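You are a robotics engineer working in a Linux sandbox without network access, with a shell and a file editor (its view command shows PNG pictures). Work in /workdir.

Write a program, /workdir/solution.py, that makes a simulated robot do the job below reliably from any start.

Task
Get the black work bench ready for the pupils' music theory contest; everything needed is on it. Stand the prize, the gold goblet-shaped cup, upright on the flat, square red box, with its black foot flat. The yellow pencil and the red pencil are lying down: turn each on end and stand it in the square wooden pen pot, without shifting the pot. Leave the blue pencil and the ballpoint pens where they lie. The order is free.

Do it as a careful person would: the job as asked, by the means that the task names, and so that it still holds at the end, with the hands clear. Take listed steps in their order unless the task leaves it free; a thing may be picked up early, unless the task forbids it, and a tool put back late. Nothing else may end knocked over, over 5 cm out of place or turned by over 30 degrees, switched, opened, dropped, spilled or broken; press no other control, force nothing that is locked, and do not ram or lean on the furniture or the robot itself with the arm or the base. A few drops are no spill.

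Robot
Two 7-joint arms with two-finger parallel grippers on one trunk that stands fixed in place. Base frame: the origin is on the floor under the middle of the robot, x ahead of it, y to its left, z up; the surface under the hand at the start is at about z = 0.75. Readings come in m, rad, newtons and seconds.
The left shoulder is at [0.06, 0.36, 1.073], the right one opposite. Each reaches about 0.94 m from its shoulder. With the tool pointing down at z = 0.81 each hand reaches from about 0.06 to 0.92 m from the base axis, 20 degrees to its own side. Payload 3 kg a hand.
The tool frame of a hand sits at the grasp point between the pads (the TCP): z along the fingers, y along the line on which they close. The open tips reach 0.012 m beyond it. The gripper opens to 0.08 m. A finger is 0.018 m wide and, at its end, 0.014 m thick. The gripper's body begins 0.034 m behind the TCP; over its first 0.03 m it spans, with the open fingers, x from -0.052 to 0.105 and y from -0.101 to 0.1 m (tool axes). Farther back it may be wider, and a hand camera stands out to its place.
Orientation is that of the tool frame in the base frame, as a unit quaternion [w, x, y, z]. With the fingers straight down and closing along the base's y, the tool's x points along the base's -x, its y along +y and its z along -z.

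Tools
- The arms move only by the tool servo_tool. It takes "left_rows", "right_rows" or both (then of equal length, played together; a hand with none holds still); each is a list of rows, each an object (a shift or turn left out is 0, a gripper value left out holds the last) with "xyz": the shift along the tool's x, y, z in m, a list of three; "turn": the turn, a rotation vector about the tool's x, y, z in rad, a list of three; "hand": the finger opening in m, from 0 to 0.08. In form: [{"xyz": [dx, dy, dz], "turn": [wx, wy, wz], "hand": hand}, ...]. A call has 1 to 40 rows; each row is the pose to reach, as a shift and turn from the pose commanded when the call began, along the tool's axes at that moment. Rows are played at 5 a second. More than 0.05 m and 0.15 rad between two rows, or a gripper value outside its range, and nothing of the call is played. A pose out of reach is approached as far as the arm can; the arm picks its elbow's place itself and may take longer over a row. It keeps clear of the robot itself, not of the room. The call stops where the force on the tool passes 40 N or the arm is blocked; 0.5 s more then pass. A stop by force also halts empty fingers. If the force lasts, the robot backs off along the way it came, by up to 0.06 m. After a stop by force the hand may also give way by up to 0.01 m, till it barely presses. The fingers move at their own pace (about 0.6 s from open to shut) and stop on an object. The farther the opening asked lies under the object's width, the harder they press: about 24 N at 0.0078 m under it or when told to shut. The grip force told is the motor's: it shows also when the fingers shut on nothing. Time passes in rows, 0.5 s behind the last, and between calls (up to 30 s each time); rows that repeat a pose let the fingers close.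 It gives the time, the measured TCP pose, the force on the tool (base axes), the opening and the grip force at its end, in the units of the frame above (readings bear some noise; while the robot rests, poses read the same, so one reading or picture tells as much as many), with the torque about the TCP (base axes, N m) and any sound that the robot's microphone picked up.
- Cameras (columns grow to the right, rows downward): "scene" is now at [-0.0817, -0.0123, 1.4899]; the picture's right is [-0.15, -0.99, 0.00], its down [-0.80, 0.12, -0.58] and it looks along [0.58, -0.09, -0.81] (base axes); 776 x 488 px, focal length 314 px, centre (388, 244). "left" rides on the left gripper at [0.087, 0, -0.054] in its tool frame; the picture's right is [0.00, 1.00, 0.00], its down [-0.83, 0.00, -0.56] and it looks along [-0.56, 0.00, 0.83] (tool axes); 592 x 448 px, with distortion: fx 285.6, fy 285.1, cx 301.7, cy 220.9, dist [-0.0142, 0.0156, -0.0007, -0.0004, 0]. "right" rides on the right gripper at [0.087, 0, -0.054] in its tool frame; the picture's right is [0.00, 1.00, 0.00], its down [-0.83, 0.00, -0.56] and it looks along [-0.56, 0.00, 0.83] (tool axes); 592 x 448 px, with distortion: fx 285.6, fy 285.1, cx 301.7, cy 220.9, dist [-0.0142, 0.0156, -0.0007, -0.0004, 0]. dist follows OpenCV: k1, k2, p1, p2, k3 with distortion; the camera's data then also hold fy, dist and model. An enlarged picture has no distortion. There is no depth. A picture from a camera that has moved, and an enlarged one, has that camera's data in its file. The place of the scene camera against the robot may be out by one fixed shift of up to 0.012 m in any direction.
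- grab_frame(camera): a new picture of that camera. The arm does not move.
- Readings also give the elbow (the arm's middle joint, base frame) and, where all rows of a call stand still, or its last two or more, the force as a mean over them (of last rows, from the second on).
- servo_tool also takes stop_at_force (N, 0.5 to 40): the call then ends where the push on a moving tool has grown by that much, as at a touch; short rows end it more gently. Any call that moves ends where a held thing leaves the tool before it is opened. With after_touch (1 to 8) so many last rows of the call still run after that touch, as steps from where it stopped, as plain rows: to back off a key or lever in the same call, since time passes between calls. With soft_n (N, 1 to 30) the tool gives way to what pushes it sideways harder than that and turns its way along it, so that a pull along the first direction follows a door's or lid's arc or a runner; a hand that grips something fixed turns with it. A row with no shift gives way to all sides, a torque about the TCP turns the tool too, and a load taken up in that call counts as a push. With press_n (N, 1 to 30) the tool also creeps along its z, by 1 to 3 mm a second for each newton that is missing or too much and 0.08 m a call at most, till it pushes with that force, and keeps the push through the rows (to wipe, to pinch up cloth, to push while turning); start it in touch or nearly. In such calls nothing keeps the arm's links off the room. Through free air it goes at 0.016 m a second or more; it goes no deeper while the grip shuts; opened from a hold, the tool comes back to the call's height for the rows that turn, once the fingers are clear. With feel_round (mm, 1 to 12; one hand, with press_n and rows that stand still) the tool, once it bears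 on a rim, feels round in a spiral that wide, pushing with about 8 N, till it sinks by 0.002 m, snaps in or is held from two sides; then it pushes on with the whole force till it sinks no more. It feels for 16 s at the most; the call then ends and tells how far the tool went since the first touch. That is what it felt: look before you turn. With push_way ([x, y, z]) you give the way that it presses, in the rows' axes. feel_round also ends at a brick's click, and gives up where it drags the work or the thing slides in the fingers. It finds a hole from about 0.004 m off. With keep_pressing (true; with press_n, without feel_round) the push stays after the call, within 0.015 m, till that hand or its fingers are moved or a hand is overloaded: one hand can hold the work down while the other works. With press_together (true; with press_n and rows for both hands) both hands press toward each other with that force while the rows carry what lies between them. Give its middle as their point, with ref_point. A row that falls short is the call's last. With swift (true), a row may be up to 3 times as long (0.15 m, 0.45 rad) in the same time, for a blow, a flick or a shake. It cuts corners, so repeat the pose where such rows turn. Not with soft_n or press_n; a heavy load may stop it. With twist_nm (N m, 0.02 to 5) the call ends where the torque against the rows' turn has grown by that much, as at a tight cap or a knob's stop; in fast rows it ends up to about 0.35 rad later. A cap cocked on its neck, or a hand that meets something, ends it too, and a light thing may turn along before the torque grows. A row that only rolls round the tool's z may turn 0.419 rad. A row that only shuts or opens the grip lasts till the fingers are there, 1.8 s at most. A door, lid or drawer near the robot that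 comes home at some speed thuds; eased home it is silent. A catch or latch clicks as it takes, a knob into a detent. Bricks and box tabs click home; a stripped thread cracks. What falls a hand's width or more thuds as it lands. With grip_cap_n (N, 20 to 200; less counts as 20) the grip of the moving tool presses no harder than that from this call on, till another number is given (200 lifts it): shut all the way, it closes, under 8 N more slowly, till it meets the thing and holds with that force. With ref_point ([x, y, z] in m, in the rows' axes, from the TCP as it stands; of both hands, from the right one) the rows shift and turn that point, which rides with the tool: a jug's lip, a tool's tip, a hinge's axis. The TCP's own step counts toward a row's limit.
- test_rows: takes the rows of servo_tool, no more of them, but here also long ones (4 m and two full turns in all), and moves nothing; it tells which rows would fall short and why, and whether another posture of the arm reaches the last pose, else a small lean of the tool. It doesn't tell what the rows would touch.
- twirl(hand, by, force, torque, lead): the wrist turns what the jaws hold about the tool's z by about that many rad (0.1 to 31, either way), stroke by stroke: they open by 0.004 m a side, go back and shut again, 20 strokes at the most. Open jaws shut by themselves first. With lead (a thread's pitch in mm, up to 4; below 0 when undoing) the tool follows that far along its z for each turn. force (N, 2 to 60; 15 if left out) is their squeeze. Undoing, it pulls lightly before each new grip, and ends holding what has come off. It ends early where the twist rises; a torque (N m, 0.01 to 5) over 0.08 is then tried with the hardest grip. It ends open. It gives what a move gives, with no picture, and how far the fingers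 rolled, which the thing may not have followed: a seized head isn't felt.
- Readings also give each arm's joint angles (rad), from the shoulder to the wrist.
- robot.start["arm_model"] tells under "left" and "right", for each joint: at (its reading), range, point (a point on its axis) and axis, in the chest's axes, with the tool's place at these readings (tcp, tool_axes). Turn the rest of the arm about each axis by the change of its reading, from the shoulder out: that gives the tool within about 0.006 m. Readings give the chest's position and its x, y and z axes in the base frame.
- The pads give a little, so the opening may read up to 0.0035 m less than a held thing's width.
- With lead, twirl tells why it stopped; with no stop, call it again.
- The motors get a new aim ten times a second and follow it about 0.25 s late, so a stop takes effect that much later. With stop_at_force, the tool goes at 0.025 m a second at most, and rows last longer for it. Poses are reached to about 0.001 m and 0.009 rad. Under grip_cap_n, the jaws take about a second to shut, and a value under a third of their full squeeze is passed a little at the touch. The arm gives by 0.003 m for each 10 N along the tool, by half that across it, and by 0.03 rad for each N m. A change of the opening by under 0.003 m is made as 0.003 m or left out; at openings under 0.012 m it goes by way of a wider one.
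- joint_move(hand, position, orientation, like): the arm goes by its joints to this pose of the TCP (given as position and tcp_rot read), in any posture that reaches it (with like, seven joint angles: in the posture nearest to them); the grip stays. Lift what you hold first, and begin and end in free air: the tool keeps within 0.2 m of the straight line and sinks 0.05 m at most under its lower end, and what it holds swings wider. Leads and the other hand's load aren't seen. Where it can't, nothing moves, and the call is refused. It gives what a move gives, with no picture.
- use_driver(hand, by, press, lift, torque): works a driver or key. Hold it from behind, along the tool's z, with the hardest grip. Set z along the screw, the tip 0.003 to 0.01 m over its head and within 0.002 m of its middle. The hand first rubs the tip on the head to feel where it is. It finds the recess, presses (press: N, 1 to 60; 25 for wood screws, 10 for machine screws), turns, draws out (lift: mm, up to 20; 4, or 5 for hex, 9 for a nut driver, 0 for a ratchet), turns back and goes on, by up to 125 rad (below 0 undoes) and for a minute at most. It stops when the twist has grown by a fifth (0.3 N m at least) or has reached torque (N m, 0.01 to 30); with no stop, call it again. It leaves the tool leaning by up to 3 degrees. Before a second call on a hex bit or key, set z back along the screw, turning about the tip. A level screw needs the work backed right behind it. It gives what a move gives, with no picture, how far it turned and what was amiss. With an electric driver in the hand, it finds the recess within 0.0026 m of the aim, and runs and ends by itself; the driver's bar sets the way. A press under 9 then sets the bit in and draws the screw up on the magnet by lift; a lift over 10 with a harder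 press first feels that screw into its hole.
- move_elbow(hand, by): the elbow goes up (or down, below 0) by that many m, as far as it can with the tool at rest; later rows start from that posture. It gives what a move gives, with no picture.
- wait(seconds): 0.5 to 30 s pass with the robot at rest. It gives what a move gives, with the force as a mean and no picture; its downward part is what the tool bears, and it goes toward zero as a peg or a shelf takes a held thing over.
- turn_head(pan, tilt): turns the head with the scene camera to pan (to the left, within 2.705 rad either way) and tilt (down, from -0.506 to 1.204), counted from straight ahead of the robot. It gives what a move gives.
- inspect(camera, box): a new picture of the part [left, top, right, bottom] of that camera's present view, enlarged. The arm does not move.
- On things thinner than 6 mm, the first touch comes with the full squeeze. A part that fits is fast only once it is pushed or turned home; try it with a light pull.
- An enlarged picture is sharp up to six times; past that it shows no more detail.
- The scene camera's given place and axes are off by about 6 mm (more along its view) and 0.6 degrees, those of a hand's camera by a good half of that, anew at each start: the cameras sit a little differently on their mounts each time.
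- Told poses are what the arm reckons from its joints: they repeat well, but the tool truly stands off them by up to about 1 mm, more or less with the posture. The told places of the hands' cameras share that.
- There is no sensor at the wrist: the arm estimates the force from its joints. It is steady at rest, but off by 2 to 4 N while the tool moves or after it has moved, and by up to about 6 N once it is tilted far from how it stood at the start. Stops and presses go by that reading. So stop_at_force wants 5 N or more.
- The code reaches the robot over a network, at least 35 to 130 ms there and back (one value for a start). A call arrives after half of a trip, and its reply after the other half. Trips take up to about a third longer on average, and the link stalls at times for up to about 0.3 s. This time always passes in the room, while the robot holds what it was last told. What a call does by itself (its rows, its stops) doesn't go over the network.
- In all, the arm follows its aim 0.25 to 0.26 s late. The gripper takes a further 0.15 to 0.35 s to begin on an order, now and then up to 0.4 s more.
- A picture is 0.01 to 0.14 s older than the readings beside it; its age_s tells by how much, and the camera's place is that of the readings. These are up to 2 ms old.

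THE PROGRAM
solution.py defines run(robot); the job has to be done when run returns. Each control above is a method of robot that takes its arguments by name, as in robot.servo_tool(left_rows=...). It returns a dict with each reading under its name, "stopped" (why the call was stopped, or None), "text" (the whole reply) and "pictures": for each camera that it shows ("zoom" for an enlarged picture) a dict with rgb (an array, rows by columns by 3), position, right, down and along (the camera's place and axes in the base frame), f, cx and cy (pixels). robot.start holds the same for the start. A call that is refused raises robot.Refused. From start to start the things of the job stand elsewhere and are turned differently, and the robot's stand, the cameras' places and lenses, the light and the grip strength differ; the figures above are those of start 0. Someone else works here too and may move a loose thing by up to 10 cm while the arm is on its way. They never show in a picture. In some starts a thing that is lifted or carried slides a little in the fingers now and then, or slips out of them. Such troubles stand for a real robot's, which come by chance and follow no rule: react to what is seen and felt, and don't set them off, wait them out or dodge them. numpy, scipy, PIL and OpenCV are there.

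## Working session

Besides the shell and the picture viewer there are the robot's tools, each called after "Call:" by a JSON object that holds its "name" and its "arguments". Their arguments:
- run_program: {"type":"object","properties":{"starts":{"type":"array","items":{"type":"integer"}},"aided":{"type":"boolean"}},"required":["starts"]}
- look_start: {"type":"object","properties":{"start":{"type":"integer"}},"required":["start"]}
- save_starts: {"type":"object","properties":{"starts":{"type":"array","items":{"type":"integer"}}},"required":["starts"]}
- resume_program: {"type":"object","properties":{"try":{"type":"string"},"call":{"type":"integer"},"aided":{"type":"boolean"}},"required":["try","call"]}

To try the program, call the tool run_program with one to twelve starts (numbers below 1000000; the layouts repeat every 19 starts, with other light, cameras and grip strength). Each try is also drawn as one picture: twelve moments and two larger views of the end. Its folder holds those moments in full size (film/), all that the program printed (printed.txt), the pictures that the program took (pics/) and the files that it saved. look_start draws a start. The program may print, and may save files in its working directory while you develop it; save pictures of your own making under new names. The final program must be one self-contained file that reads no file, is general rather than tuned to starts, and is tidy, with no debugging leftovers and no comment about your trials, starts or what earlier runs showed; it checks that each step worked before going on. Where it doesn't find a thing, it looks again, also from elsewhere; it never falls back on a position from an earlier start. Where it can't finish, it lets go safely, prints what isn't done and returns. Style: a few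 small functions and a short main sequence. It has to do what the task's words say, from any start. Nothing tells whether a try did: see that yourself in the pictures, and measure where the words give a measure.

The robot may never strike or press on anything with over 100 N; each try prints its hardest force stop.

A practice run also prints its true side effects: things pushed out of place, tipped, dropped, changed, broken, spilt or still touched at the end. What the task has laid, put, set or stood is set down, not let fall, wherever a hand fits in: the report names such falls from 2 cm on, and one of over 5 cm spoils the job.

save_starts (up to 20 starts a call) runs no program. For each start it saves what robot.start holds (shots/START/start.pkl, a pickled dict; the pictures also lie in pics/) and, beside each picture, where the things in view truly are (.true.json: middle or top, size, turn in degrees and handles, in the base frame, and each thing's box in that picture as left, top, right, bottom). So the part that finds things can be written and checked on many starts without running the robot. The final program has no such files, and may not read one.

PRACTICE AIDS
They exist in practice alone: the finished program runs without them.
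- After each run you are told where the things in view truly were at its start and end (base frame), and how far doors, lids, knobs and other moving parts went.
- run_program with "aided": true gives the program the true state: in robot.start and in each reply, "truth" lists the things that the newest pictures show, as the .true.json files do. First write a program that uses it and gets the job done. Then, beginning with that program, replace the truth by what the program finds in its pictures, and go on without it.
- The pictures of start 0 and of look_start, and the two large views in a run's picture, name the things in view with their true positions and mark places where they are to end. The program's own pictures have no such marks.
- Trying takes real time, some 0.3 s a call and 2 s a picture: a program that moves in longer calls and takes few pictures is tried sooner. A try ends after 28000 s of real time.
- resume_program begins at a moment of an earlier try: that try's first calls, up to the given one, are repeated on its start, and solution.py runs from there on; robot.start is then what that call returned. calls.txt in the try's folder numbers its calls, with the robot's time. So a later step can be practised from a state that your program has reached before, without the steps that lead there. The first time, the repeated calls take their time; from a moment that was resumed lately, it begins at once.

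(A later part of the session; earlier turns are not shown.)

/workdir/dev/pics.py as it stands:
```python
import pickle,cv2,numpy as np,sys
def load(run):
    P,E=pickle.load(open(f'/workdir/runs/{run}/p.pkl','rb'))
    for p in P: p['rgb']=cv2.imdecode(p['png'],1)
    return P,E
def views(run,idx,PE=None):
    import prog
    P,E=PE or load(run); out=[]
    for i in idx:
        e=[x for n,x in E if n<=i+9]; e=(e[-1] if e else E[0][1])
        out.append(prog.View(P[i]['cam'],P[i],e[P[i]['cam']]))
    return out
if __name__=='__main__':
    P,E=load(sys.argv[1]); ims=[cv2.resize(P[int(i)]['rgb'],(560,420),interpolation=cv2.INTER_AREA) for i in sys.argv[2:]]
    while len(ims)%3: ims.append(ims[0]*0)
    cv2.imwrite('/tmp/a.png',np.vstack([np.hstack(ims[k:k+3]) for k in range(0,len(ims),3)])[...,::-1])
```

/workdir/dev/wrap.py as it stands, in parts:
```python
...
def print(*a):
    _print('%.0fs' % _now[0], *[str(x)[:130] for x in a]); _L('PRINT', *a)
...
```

Call:
{"name": "run_program", "arguments": {"starts": [2,12,11], "aided": true}}

```text
start 2: the program ran to its end; ended at 256 s after 127 calls; force stops 6, the hardest at 96 N; side effects: pen pot is still touched; picture: runs/012_start2/film.png
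truly, at the start (base frame, m): cup trophy middle [0.625, -0.112, 0.85], turned -175.0 degrees; medal box middle [0.455, -0.067, 0.767], turned 70.0 degrees; pencil middle [0.76, 0.152, 0.754], turned -6.0 degrees; pencil middle [0.76, 0.117, 0.754], turned -2.0 degrees; pen pot middle [0.59, 0.03, 0.795], turned 0.0 degrees; battery tester test key middle [0.713, -0.22, 0.774], slid to -0.0 (shut 0.0, open 0.003); battery tester middle [0.748, -0.22, 0.761], turned -90.0 degrees; air conditioner remote battery cover middle [0.704, -0.06, 0.78], turned to 0.0 degrees (shut 0.0, open 115.0); mobile phone home key middle [0.716, -0.357, 0.759], slid to -0.0 (shut 0.0, open 0.001); air conditioner remote timer key middle [0.752, -0.076, 0.774], slid to -0.0 (shut 0.0, open 0.003); pencil middle [0.76, 0.082, 0.754], turned 2.0 degrees; air conditioner remote cooler key middle [0.752, -0.044, 0.774], slid to -0.0 (shut 0.0, open 0.003); air conditioner remote swing key middle [0.776, -0.076, 0.774], slid to -0.0 (shut 0.0, open 0.003); mobile phone middle [0.78, -0.35, 0.754], turned -84.0 degrees; air conditioner remote middle [0.77, -0.06, 0.761], turned -90.0 degrees; air conditioner remote warmer key middle [0.776, -0.044, 0.774], slid to -0.0 (shut 0.0, open 0.003)
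truly, at the end (base frame, m): cup trophy middle [0.625, -0.112, 0.85], turned -175.0 degrees; medal box middle [0.455, -0.067, 0.767], turned 70.0 degrees; pencil middle [0.505, 0.138, 0.754], turned 38.0 degrees; pencil middle [0.806, 0.104, 0.754], turned -2.0 degrees; pen pot middle [0.598, 0.022, 0.795], turned -1.0 degrees; pencil middle [0.76, 0.082, 0.754], turned 2.0 degrees; air conditioner remote battery cover middle [0.704, -0.06, 0.78], turned to 0.0 degrees (shut 0.0, open 115.0); air conditioner remote cooler key middle [0.752, -0.044, 0.774], slid to -0.0 (shut 0.0, open 0.003); air conditioner remote warmer key middle [0.776, -0.044, 0.774], slid to -0.0 (shut 0.0, open 0.003); air conditioner remote timer key middle [0.752, -0.076, 0.774], slid to -0.0 (shut 0.0, open 0.003); air conditioner remote middle [0.77, -0.06, 0.761], turned -90.0 degrees; air conditioner remote swing key middle [0.776, -0.076, 0.774], slid to -0.0 (shut 0.0, open 0.003); air conditioner remote power key middle [0.8, -0.044, 0.774], slid to -0.0 (shut 0.0, open 0.003); air conditioner remote mode key middle [0.8, -0.076, 0.774], slid to -0.0 (shut 0.0, open 0.003); battery tester test key middle [0.713, -0.22, 0.774], slid to -0.0 (shut 0.0, open 0.003); mobile phone home key middle [0.716, -0.357, 0.759], slid to -0.0 (shut 0.0, open 0.001)
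truly, parts that move: battery tester test key slides from 0 (shut) to 3 (open) mm: -0 at the start, -0 to -0 on the way, -0 at the end; air conditioner remote battery cover turns from 0 (shut) to 115 (open) degrees: 0 at the start, 0 to 0 on the way, 0 at the end; mobile phone home key slides from 0 (shut) to 1 (open) mm: -0 at the start, -0 to -0 on the way, -0 at the end; air conditioner remote timer key slides from 0 (shut) to 3 (open) mm: -0 at the start, -0 to -0 on the way, -0 at the end; air conditioner remote cooler key slides from 0 (shut) to 3 (open) mm: -0 at the start, -0 to -0 on the way, -0 at the end; air conditioner remote swing key slides from 0 (shut) to 3 (open) mm: -0 at the start, -0 to -0 on the way, -0 at the end; air conditioner remote warmer key slides from 0 (shut) to 3 (open) mm: -0 at the start, -0 to -0 on the way, -0 at the end; label printer power key slides from 0 (shut) to 3 (open) mm: -0 at the start, -0 to -0 on the way, -0 at the end

start 12: the program ran to its end; ended at 292 s after 144 calls; force stops 0; side effects: none; picture: runs/012_start12/film.png
truly, at the start (base frame, m): cup trophy middle [0.519, -0.112, 0.85], turned -153.0 degrees; medal box middle [0.64, -0.319, 0.767], turned -131.0 degrees; pencil middle [0.81, 0.152, 0.754], turned -6.0 degrees; pen pot top [0.64, 0.03, 0.755], turned 0.0 degrees; pencil middle [0.81, 0.117, 0.754], turned -2.0 degrees; pen pot middle [0.64, 0.03, 0.795], turned 0.0 degrees; mobile phone home key middle [0.766, -0.357, 0.759], slid to -0.0 (shut 0.0, open 0.001); battery tester test key middle [0.763, -0.22, 0.774], slid to -0.0 (shut 0.0, open 0.003); label printer power key middle [0.774, -0.494, 0.776], slid to -0.0 (shut 0.0, open 0.003); label printer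 letter z key middle [0.799, -0.492, 0.776], slid to -0.0 (shut 0.0, open 0.003); label printer letter x key middle [0.799, -0.509, 0.776], slid to -0.0 (shut 0.0, open 0.003); label printer clear key middle [0.774, -0.54, 0.776], slid to -0.0 (shut 0.0, open 0.003); label printer letter a key middle [0.817, -0.487, 0.776], slid to -0.0 (shut 0.0, open 0.003); mobile phone middle [0.83, -0.35, 0.754], turned -84.0 degrees; battery tester middle [0.798, -0.22, 0.761], turned -90.0 degrees; label printer letter c key middle [0.799, -0.526, 0.776], slid to -0.0 (shut 0.0, open 0.003)
truly, at the end (base frame, m): cup trophy middle [0.519, -0.112, 0.85], turned -153.0 degrees; medal box middle [0.64, -0.319, 0.767], turned -131.0 degrees; pencil middle [0.678, 0.113, 0.754], turned 141.0 degrees; pencil middle [0.683, 0.274, 0.754], turned 8.0 degrees; pen pot middle [0.64, 0.03, 0.795], turned 0.0 degrees; pencil middle [0.81, 0.082, 0.754], turned 2.0 degrees; air conditioner remote battery cover middle [0.754, -0.06, 0.78], turned to 0.0 degrees (shut 0.0, open 115.0); air conditioner remote cooler key middle [0.802, -0.044, 0.774], slid to -0.0 (shut 0.0, open 0.003); pencil eraser middle [0.97, 0.12, 0.756], turned 20.0 degrees; air conditioner remote warmer key middle [0.826, -0.044, 0.774], slid to -0.0 (shut 0.0, open 0.003); air conditioner remote power key middle [0.85, -0.044, 0.774], slid to -0.0 (shut 0.0, open 0.003); air conditioner remote middle [0.82, -0.06, 0.761], turned -90.0 degrees; air conditioner remote timer key middle [0.802, -0.076, 0.774], slid to -0.0 (shut 0.0, open 0.003); headphones middle [0.672, 0.595, 0.77], turned 100.0 degrees; air conditioner remote swing key middle [0.826, -0.076, 0.774], slid to -0.0 (shut 0.0, open 0.003); air conditioner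 remote mode key middle [0.85, -0.076, 0.774], slid to -0.0 (shut 0.0, open 0.003)
truly, parts that move: mobile phone home key slides from 0 (shut) to 1 (open) mm: -0 at the start, -0 to -0 on the way, -0 at the end; battery tester test key slides from 0 (shut) to 3 (open) mm: -0 at the start, -0 to -0 on the way, -0 at the end; label printer power key slides from 0 (shut) to 3 (open) mm: -0 at the start, -0 to -0 on the way, -0 at the end; label printer letter z key slides from 0 (shut) to 3 (open) mm: -0 at the start, -0 to -0 on the way, -0 at the end; label printer letter x key slides from 0 (shut) to 3 (open) mm: -0 at the start, -0 to -0 on the way, -0 at the end; label printer clear key slides from 0 (shut) to 3 (open) mm: -0 at the start, -0 to -0 on the way, -0 at the end; label printer letter a key slides from 0 (shut) to 3 (open) mm: -0 at the start, -0 to -0 on the way, -0 at the end; label printer letter c key slides from 0 (shut) to 3 (open) mm: -0 at the start, -0 to -0 on the way, -0 at the end

start 11: the program ran to its end; ended at 418 s after 194 calls; force stops 0; side effects: none; picture: runs/012_start11/film.png
truly, at the start (base frame, m): cup trophy middle [0.493, -0.056, 0.85], turned 22.0 degrees; medal box middle [0.52, -0.324, 0.767], turned -135.0 degrees; pencil middle [0.76, 0.202, 0.754], turned -6.0 degrees; pen pot top [0.59, 0.08, 0.755], turned 0.0 degrees; pencil middle [0.76, 0.167, 0.754], turned -2.0 degrees; pen pot middle [0.59, 0.08, 0.795], turned 0.0 degrees; battery tester test key middle [0.713, -0.17, 0.774], slid to -0.0 (shut 0.0, open 0.003); mobile phone home key middle [0.716, -0.307, 0.759], slid to -0.0 (shut 0.0, open 0.001); battery tester middle [0.748, -0.17, 0.761], turned -90.0 degrees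; mobile phone middle [0.78, -0.3, 0.754], turned -84.0 degrees; label printer power key middle [0.724, -0.444, 0.776], slid to -0.0 (shut 0.0, open 0.003); battery tester bay spring middle [0.78, -0.145, 0.768], slid to -0.0 (shut 0.0, open 0.003); pencil middle [0.76, 0.132, 0.754], turned 2.0 degrees; label printer letter z key middle [0.749, -0.442, 0.776], slid to -0.0 (shut 0.0, open 0.003); label printer letter a key middle [0.767, -0.437, 0.776], slid to -0.0 (shut 0.0, open 0.003); label printer letter x key middle [0.749, -0.459, 0.776], slid to -0.0 (shut 0.0, open 0.003)
truly, at the end (base frame, m): cup trophy middle [0.493, -0.056, 0.85], turned 22.0 degrees; medal box middle [0.52, -0.324, 0.767], turned -135.0 degrees; pencil middle [0.612, 0.293, 0.754], turned 38.0 degrees; pencil middle [0.76, 0.167, 0.754], turned -2.0 degrees; pen pot middle [0.582, 0.082, 0.795], turned 8.0 degrees; pencil middle [0.76, 0.132, 0.754], turned 2.0 degrees; air conditioner remote battery cover middle [0.704, -0.01, 0.78], turned to 0.0 degrees (shut 0.0, open 115.0); air conditioner remote cooler key middle [0.752, 0.006, 0.774], slid to -0.0 (shut 0.0, open 0.003); pencil eraser middle [0.92, 0.17, 0.756], turned 20.0 degrees; air conditioner remote warmer key middle [0.776, 0.006, 0.774], slid to -0.0 (shut 0.0, open 0.003); air conditioner remote power key middle [0.8, 0.006, 0.774], slid to -0.0 (shut 0.0, open 0.003); air conditioner remote middle [0.77, -0.01, 0.761], turned -90.0 degrees; air conditioner remote timer key middle [0.752, -0.026, 0.774], slid to -0.0 (shut 0.0, open 0.003); headphones middle [0.622, 0.645, 0.77], turned 100.0 degrees; air conditioner remote swing key middle [0.776, -0.026, 0.774], slid to -0.0 (shut 0.0, open 0.003); mobile phone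 home key middle [0.716, -0.307, 0.759], slid to -0.0 (shut 0.0, open 0.001)
truly, parts that move: battery tester test key slides from 0 (shut) to 3 (open) mm: -0 at the start, -0 to -0 on the way, -0 at the end; mobile phone home key slides from 0 (shut) to 1 (open) mm: -0 at the start, -0 to -0 on the way, -0 at the end; label printer power key slides from 0 (shut) to 3 (open) mm: -0 at the start, -0 to -0 on the way, -0 at the end; battery tester bay spring slides from 0 (shut) to 3 (open) mm: -0 at the start, -0 to -0 on the way, -0 at the end; label printer letter z key slides from 0 (shut) to 3 (open) mm: -0 at the start, -0 to -0 on the way, -0 at the end; label printer letter a key slides from 0 (shut) to 3 (open) mm: -0 at the start, -0 to -0 on the way, -0 at the end; label printer letter x key slides from 0 (shut) to 3 (open) mm: -0 at the start, -0 to -0 on the way, -0 at the end; air conditioner remote battery cover turns from 0 (shut) to 115 (open) degrees: 0 at the start, 0 to 0 on the way, 0 at the end
```

```bash
cd /workdir && for r in runs/012*; do echo == $r; cut -c1-260 $r/log.txt; done
```

```text
== runs/012_start11
w0.0074 z12.2 F[-2.8 -1.8  4.4] w7.8 f1 w7.6 f0 ([3, 35, 46], 30) | POT ([180, 199, 87], 30) | KEPT 28s ([120, 133, 46], 30)
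w0.0070 z12.0 F[ 0.5 -0.8  4.6] w7.0 f29 w5.9 f0 ([0, 0, 48], 30) | POT ([179, 200, 88], 30) | KEPT 29s ([121, 132, 46], 30)
w0.0066 z12.3 F[ 0.  -1.8  4.1] w7.0 f32 w7.0 f35 ([0, 0, 8], 30) | LOST 13s leg 1 stopped in row 38 (left hand): the held thing left
w0.0074 z12.2 F[-1.2 -1.3  4.2] w7.0 f28 w8.1 f0 ([0, -1, 47], 90) | POT ([182, 76, 65], 90) | KEPT 32s ([-4, 109, 47], 90)
w0.0070 z12.2 F[-0.4 -0.9  3.5] w11.8 f0 w7.8 f0 ([0, 0, 48], 90) | POT ([182, 76, 65], 90) | KEPT 32s ([-4, 109, 46], 90)
w0.0066 z12.4 F[-2.5 -3.3  2.4] w7.0 f29 failed stopped in row 3 (left hand): the held thing left the tool; the commanded pose i
w0.0074 z12.3 F[-1.3  0.3  4. ] w7.0 f28 w8.1 f0 ([-1, -1, 48], 30) | POT ([182, 78, 63], 30) | KEPT 32s ([-1, 109, 46], 30)
w0.0070 z12.4 F[-2.8 -2.5  4.6] w12.0 f0 w7.8 f0 ([-1, 0, 48], 30) | POT ([182, 78, 66], 30) | KEPT 32s ([0, 110, 45], 30)
w0.0066 z12.2 F[-1.6  1.3  4.9] w7.0 f33 w7.0 f33 ([1, 0, 9], 30) | LOST 11s leg 1 stopped in row 16 (left hand): the held thing left
== runs/012_start12
w0.0074 z12.6 F[0.2 0.9 3. ] w7.1 f21 w7.4 f0 ([-1, 1, 48], 30) | POT ([182, 198, 56], 30) | KEPT 28s ([120, 98, 46], 30)
w0.0070 z12.8 F[ 1.8 -0.3  2.2] w7.8 f5 failed stopped in row 2 (left hand): the held thing left the tool; the commanded pose i
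w0.0066 z12.8 F[-2.   1.3  5.2] w7.1 f23 w7.1 f19 ([1, 1, 9], 30) | LOST 16s leg 3 stopped in row 6 (left hand): the held thing left 
w0.0074 failed the left hand fell short
w0.0070 failed the left hand fell short
w0.0066 z12.6 F[-0.8  2.4  2.8] w7.1 f23 w7.1 f23 ([-1, 1, 9], 30) | 4s w6.9 f22 ([-1, 0, 9], 20) | LOST 8s leg 1 stopped in row 18 (left hand): the held thing left
w0.0074 z12.6 F[1.6 1.6 5.7] w6.9 f31 w6.9 f31 ([0, 0, 9], 30) | POT ([0, 0, 9], 86) | KEPT 28s ([-1, 0, 9], 30)
w0.0070 z12.7 F[-0.8  2.4  6.1] w7.1 f21 w7.1 f21 ([-2, 0, 9], 30) | LOST 3s leg 0 stopped in row 5 (left hand): the held thing left 
w0.0066 z12.7 F[1.1 1.4 4.4] w7.1 f23 w7.1 f23 ([0, 0, 9], 30) | LOST 5s leg 1 stopped in row 10 (left hand): the held thing left
== runs/012_start2
w0.0074 z12.4 F[-0.9  0.3  3.3] w7.1 f28 w8.2 f0 ([0, 0, 48], 30) | POT ([183, 199, 55], 30) | KEPT 28s ([120, 98, 45], 30)
w0.0070 z12.3 F[-2.6  1.   3.8] w10.9 f0 w6.1 f0 ([1, 1, 47], 30) | POT ([182, 200, 53], 30) | KEPT 28s ([121, 99, 46], 30)
w0.0066 z12.3 F[-2.1 -0.6  3. ] w7.1 f30 w7.1 f30 ([0, 0, 8], 30) | LOST 15s leg 3 stopped in row 6 (left hand): the held thing left 
w0.0074 failed stopped in row 6 (left hand): the force on the tool passed its limit at 77 N (th
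w0.0070 failed stopped in row 5 (left hand): the force on the tool passed its limit at 45 N (th
w0.0066 failed stopped in row 5 (left hand): the force on the tool passed its limit at 58 N (th
w0.0074 failed stopped in row 6 (left hand): the force on the tool passed its limit at 92 N (th
w0.0070 failed stopped in row 6 (left hand): the force on the tool passed its limit at 88 N (th
w0.0066 failed stopped in row 6 (left hand): the force on the tool passed its limit at 96 N (th
```

```bash
cd /workdir && python3 - <<'EOF'
import sys; sys.path.insert(0,'dev')
from pics import *
for run in ('007_start2','007_start11','007_start12'):
    P,E=load(run); last={}
    print(run,len(P))
    for i,p in enumerate(P):
        for t in p['truth']:
            if t['name'] in('pen pot','medal box'):
                k=(t['name']); v=(tuple(t['centre']),t['yaw'])
                if last.get(k,(0,))[0]!=v: print('  pic',i,'call',p['n'],k,v,'prev seen at call',last.get(k,(0,0))[1])
                last[k]=(v,p['n'])
EOF
grep -n "" runs/007_start2/log.txt | wc -l
```

```text
007_start2 57
  pic 0 call 7 medal box ((0.455, -0.067, 0.767), 70.0) prev seen at call 0
  pic 0 call 7 pen pot ((0.59, 0.03, 0.795), 0.0) prev seen at call 0
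  pic 48 call 164 pen pot ((0.566, 0.035, 0.795), 19.0) prev seen at call 154
007_start11 84
  pic 0 call 7 medal box ((0.52, -0.324, 0.767), -135.0) prev seen at call 0
  pic 0 call 7 pen pot ((0.59, 0.08, 0.795), 0.0) prev seen at call 0
007_start12 186
  pic 0 call 7 medal box ((0.64, -0.319, 0.767), -131.0) prev seen at call 0
  pic 0 call 7 pen pot ((0.64, 0.03, 0.795), 0.0) prev seen at call 0
204
```

```bash
cd /workdir && grep -n "^15[0-9] \|^16[0-9] " runs/007_start2/log.txt | head -1; awk '/^14[6-9] /{f=1} f{print} /^17[0-2] /{exit}' runs/007_start2/log.txt | sed -E 's/ +/ /g' | cut -c1-200; python3 dev/pics.py 007_start2 45 46 47 48 49 50
```

```text
158:150 267.3 l 8 [0.6671 0.1762 0.8643] [ 77.4 -12.1  -0. ] F [-1.1, 0.7, 2.3] w 0.0231 0.1 q [-0.3  0.6  0.6  1.9 -0.2  0.7  1.7]   
146 254.5 l 3 [0.6601 0.3604 1.13 ] [-89.7 4.9 0.2] F [0.0, -0.4, 1.3] w 0.0231 0.1 q [-1. 0.2 1. 1.8 -0.1 1.3 -1.5] 
147 255.5 l 2 [0.6601 0.3604 1.13 ] [-89.7 4.9 0.2] F [0.1, -0.2, 1.2] w 0.0231 0.0 q [-1. 0.2 1. 1.8 -0.1 1.3 -1.5] 
148 260.3 l 21 [0.6632 0.2685 1.0906] [-6.2 -3.7 0. ] F [-0.7, -0.5, 0.7] w 0.0231 0.0 q [-0.6 0.3 0.9 1.7 -0.2 1.3 0.2] 
149 265.1 l 21 [0.668 0.1764 1.0496] [ 77.4 -12.1 -0. ] F [-0.9, 0.1, 2.2] w 0.0231 0.1 q [-0.4 0.4 0.7 1.8 -0. 1.1 1.6] 
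150 267.3 l 8 [0.6671 0.1762 0.8643] [ 77.4 -12.1 -0. ] F [-1.1, 0.7, 2.3] w 0.0231 0.1 q [-0.3 0.6 0.6 1.9 -0.2 0.7 1.7] 
151 271.7 l 11 [0.6673 0.1767 0.7751] [ 77.4 -12. 0.1] F [-1.4, 0.7, 0.9] w 0.0231 0.1 q [-0.2 0.8 0.5 1.9 -0.3 0.6 1.7] 9 
 see 47 pen pot [0.5907 0.0281 0.795 ] yaw -0.2 74/0/74 ERR [ 0.7 -1.9 0. ] true yaw 0 tilt 0
 see 47 red pencil [0.6549 0.1119 0.7541] lean 88.1 top [0.6401 0.0435 0.7564] 59/80/93 ERR [2.9 9.9 0.1] true yaw 78 tilt 150
155 273.7 l 2 [0.669 0.1758 0.7737] [ 77.9 -12. -0. ] F [-2.0, 0.4, 0.6] w 0.0231 0.1 q [-0.2 0.8 0.5 1.8 -0.2 0.6 1.7] 
156 276.9 l 15 [0.6689 0.176 0.7638] [ 77.9 -12. -0. ] F [-0.4, -0.1, 1.6] w 0.0231 0.0 q [-0.2 0.8 0.5 1.8 -0.3 0.6 1.7] 6 stopped in row 13 (left hand): the force on the tool changed by as much as w
157 277.9 l 2 [0.6689 0.1758 0.7649] [ 77.9 -12. -0. ] F [-0.1, 0.2, 1.1] w 0.0231 0.0 q [-0.2 0.8 0.5 1.8 -0.3 0.6 1.7] 
158 279.3 l 3 [0.6689 0.1758 0.765 ] [ 77.9 -12. -0. ] F [-0.2, 0.1, 1.1] w 0.0068 40.2 q [-0.2 0.8 0.5 1.8 -0.3 0.6 1.7] 
 see 47 red box [ 0.4549 -0.0692 0.767 ] yaw 69.7 50/0/44 ERR [-0.1 -2.2 0. ] true yaw 70 tilt 0
 see 47 cup [ 0.4505 -0.0668 0.8866] lean 1.4 69/0/64 ERR [-0.5 -0.8 1.6] true yaw -175 tilt 0
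 see 47 yellow pencil [0.5589 0.0574 0.8168] lean 15.4 top [0.5492 0.0733 0.8843] 99/0/100 ERR [ 0.9 -4.6 -16.2] true yaw -52 tilt 105
159 282.7 l 6 [0.6687 0.1755 0.865 ] [ 77.9 -12. -0. ] F [-0.6, 0.8, -0.3] w 0.0068 39.7 q [-0.3 0.6 0.6 1.9 -0.2 0.7 1.7] 
160 283.9 l 3 [0.6806 0.2084 0.8648] [ 77.9 -12.1 0. ] F [-0.5, -0.3, 0.6] w 0.0068 40.1 q [-0.3 0.6 0.6 1.9 -0.2 0.7 1.6] 
161 285.3 l 4 [0.6811 0.2081 0.8154] [ 77.9 -12. -0. ] F [0.1, 0.4, 1.4] w 0.0068 39.4 q [-0.3 0.7 0.5 1.9 -0.2 0.7 1.6] 
162 291.7 l 29 [0.6803 0.2075 0.8823] [-5.8 33.3 0.2] F [0.3, -1.2, -0.3] w 0.0058 39.7 q [-0.1 0.5 0.2 2.1 -1.4 0.1 1.3] 
163 300.4 l 29 [0.6811 0.2081 0.9494] [-90. 79.1 0.1] F [-2.0, 0.1, -0.7] w 0.0058 40.0 q [-1.2 1.6 1.4 1.9 -0.3 0.8 -1.6] 
 see 50 pen pot [0.5649 0.0357 0.795 ] yaw 19.2 78/18/61 ERR [-1.1 0.7 0. ] true yaw 19 tilt 0
 see 50 red pencil [0.6811 0.1938 0.886 ] lean 0.9 top [0.6814 0.1948 0.956 ] 95/51/99 ERR [ 0.1 -0.2 11. ] true yaw 94 tilt 89
 see 50 red box [ 0.4547 -0.069 0.767 ] yaw 69.4 52/0/43 ERR [-0.3 -2. 0. ] true yaw 70 tilt 0
 see 50 cup [ 0.4496 -0.0663 0.8859] lean 0.7 67/49/67 ERR [-1.4 -0.3 0.9] true yaw -175 tilt 0
 see 50 yellow pencil [0.5272 0.0504 0.8175] lean 16.6 top [0.5119 0.0633 0.8846] 99/59/99 ERR [ 2.2 -3.6 -15.5] true yaw -33 tilt 105
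168 304.0 l 4 [0.6811 0.2087 1.0108] [-90. 78.8 0.2] F [-0.6, 0.2, 0.3] w 0.0058 40.1 q [-1.2 1.5 1.5 1.9 -0.1 0.8 -1.6] 
169 306.4 l 9 [0.5777 0.085 1.0098] [-70.8 81. -2.5] F [-0.8, -0.6, 0.1] w 0.0058 40.0 q [-1.1 1.5 1.5 2.5 -0.1 -0.1 -1.5] 
170 307.4 l 2 [0.5776 0.0844 1.0092] [-70.9 81.1 -2.5] F [-1.2, 0.3, 0.1] w 0.0058 39.9 q [-1.1 1.5 1.5 2.5 -0.1 -0.1 -1.5] 
```

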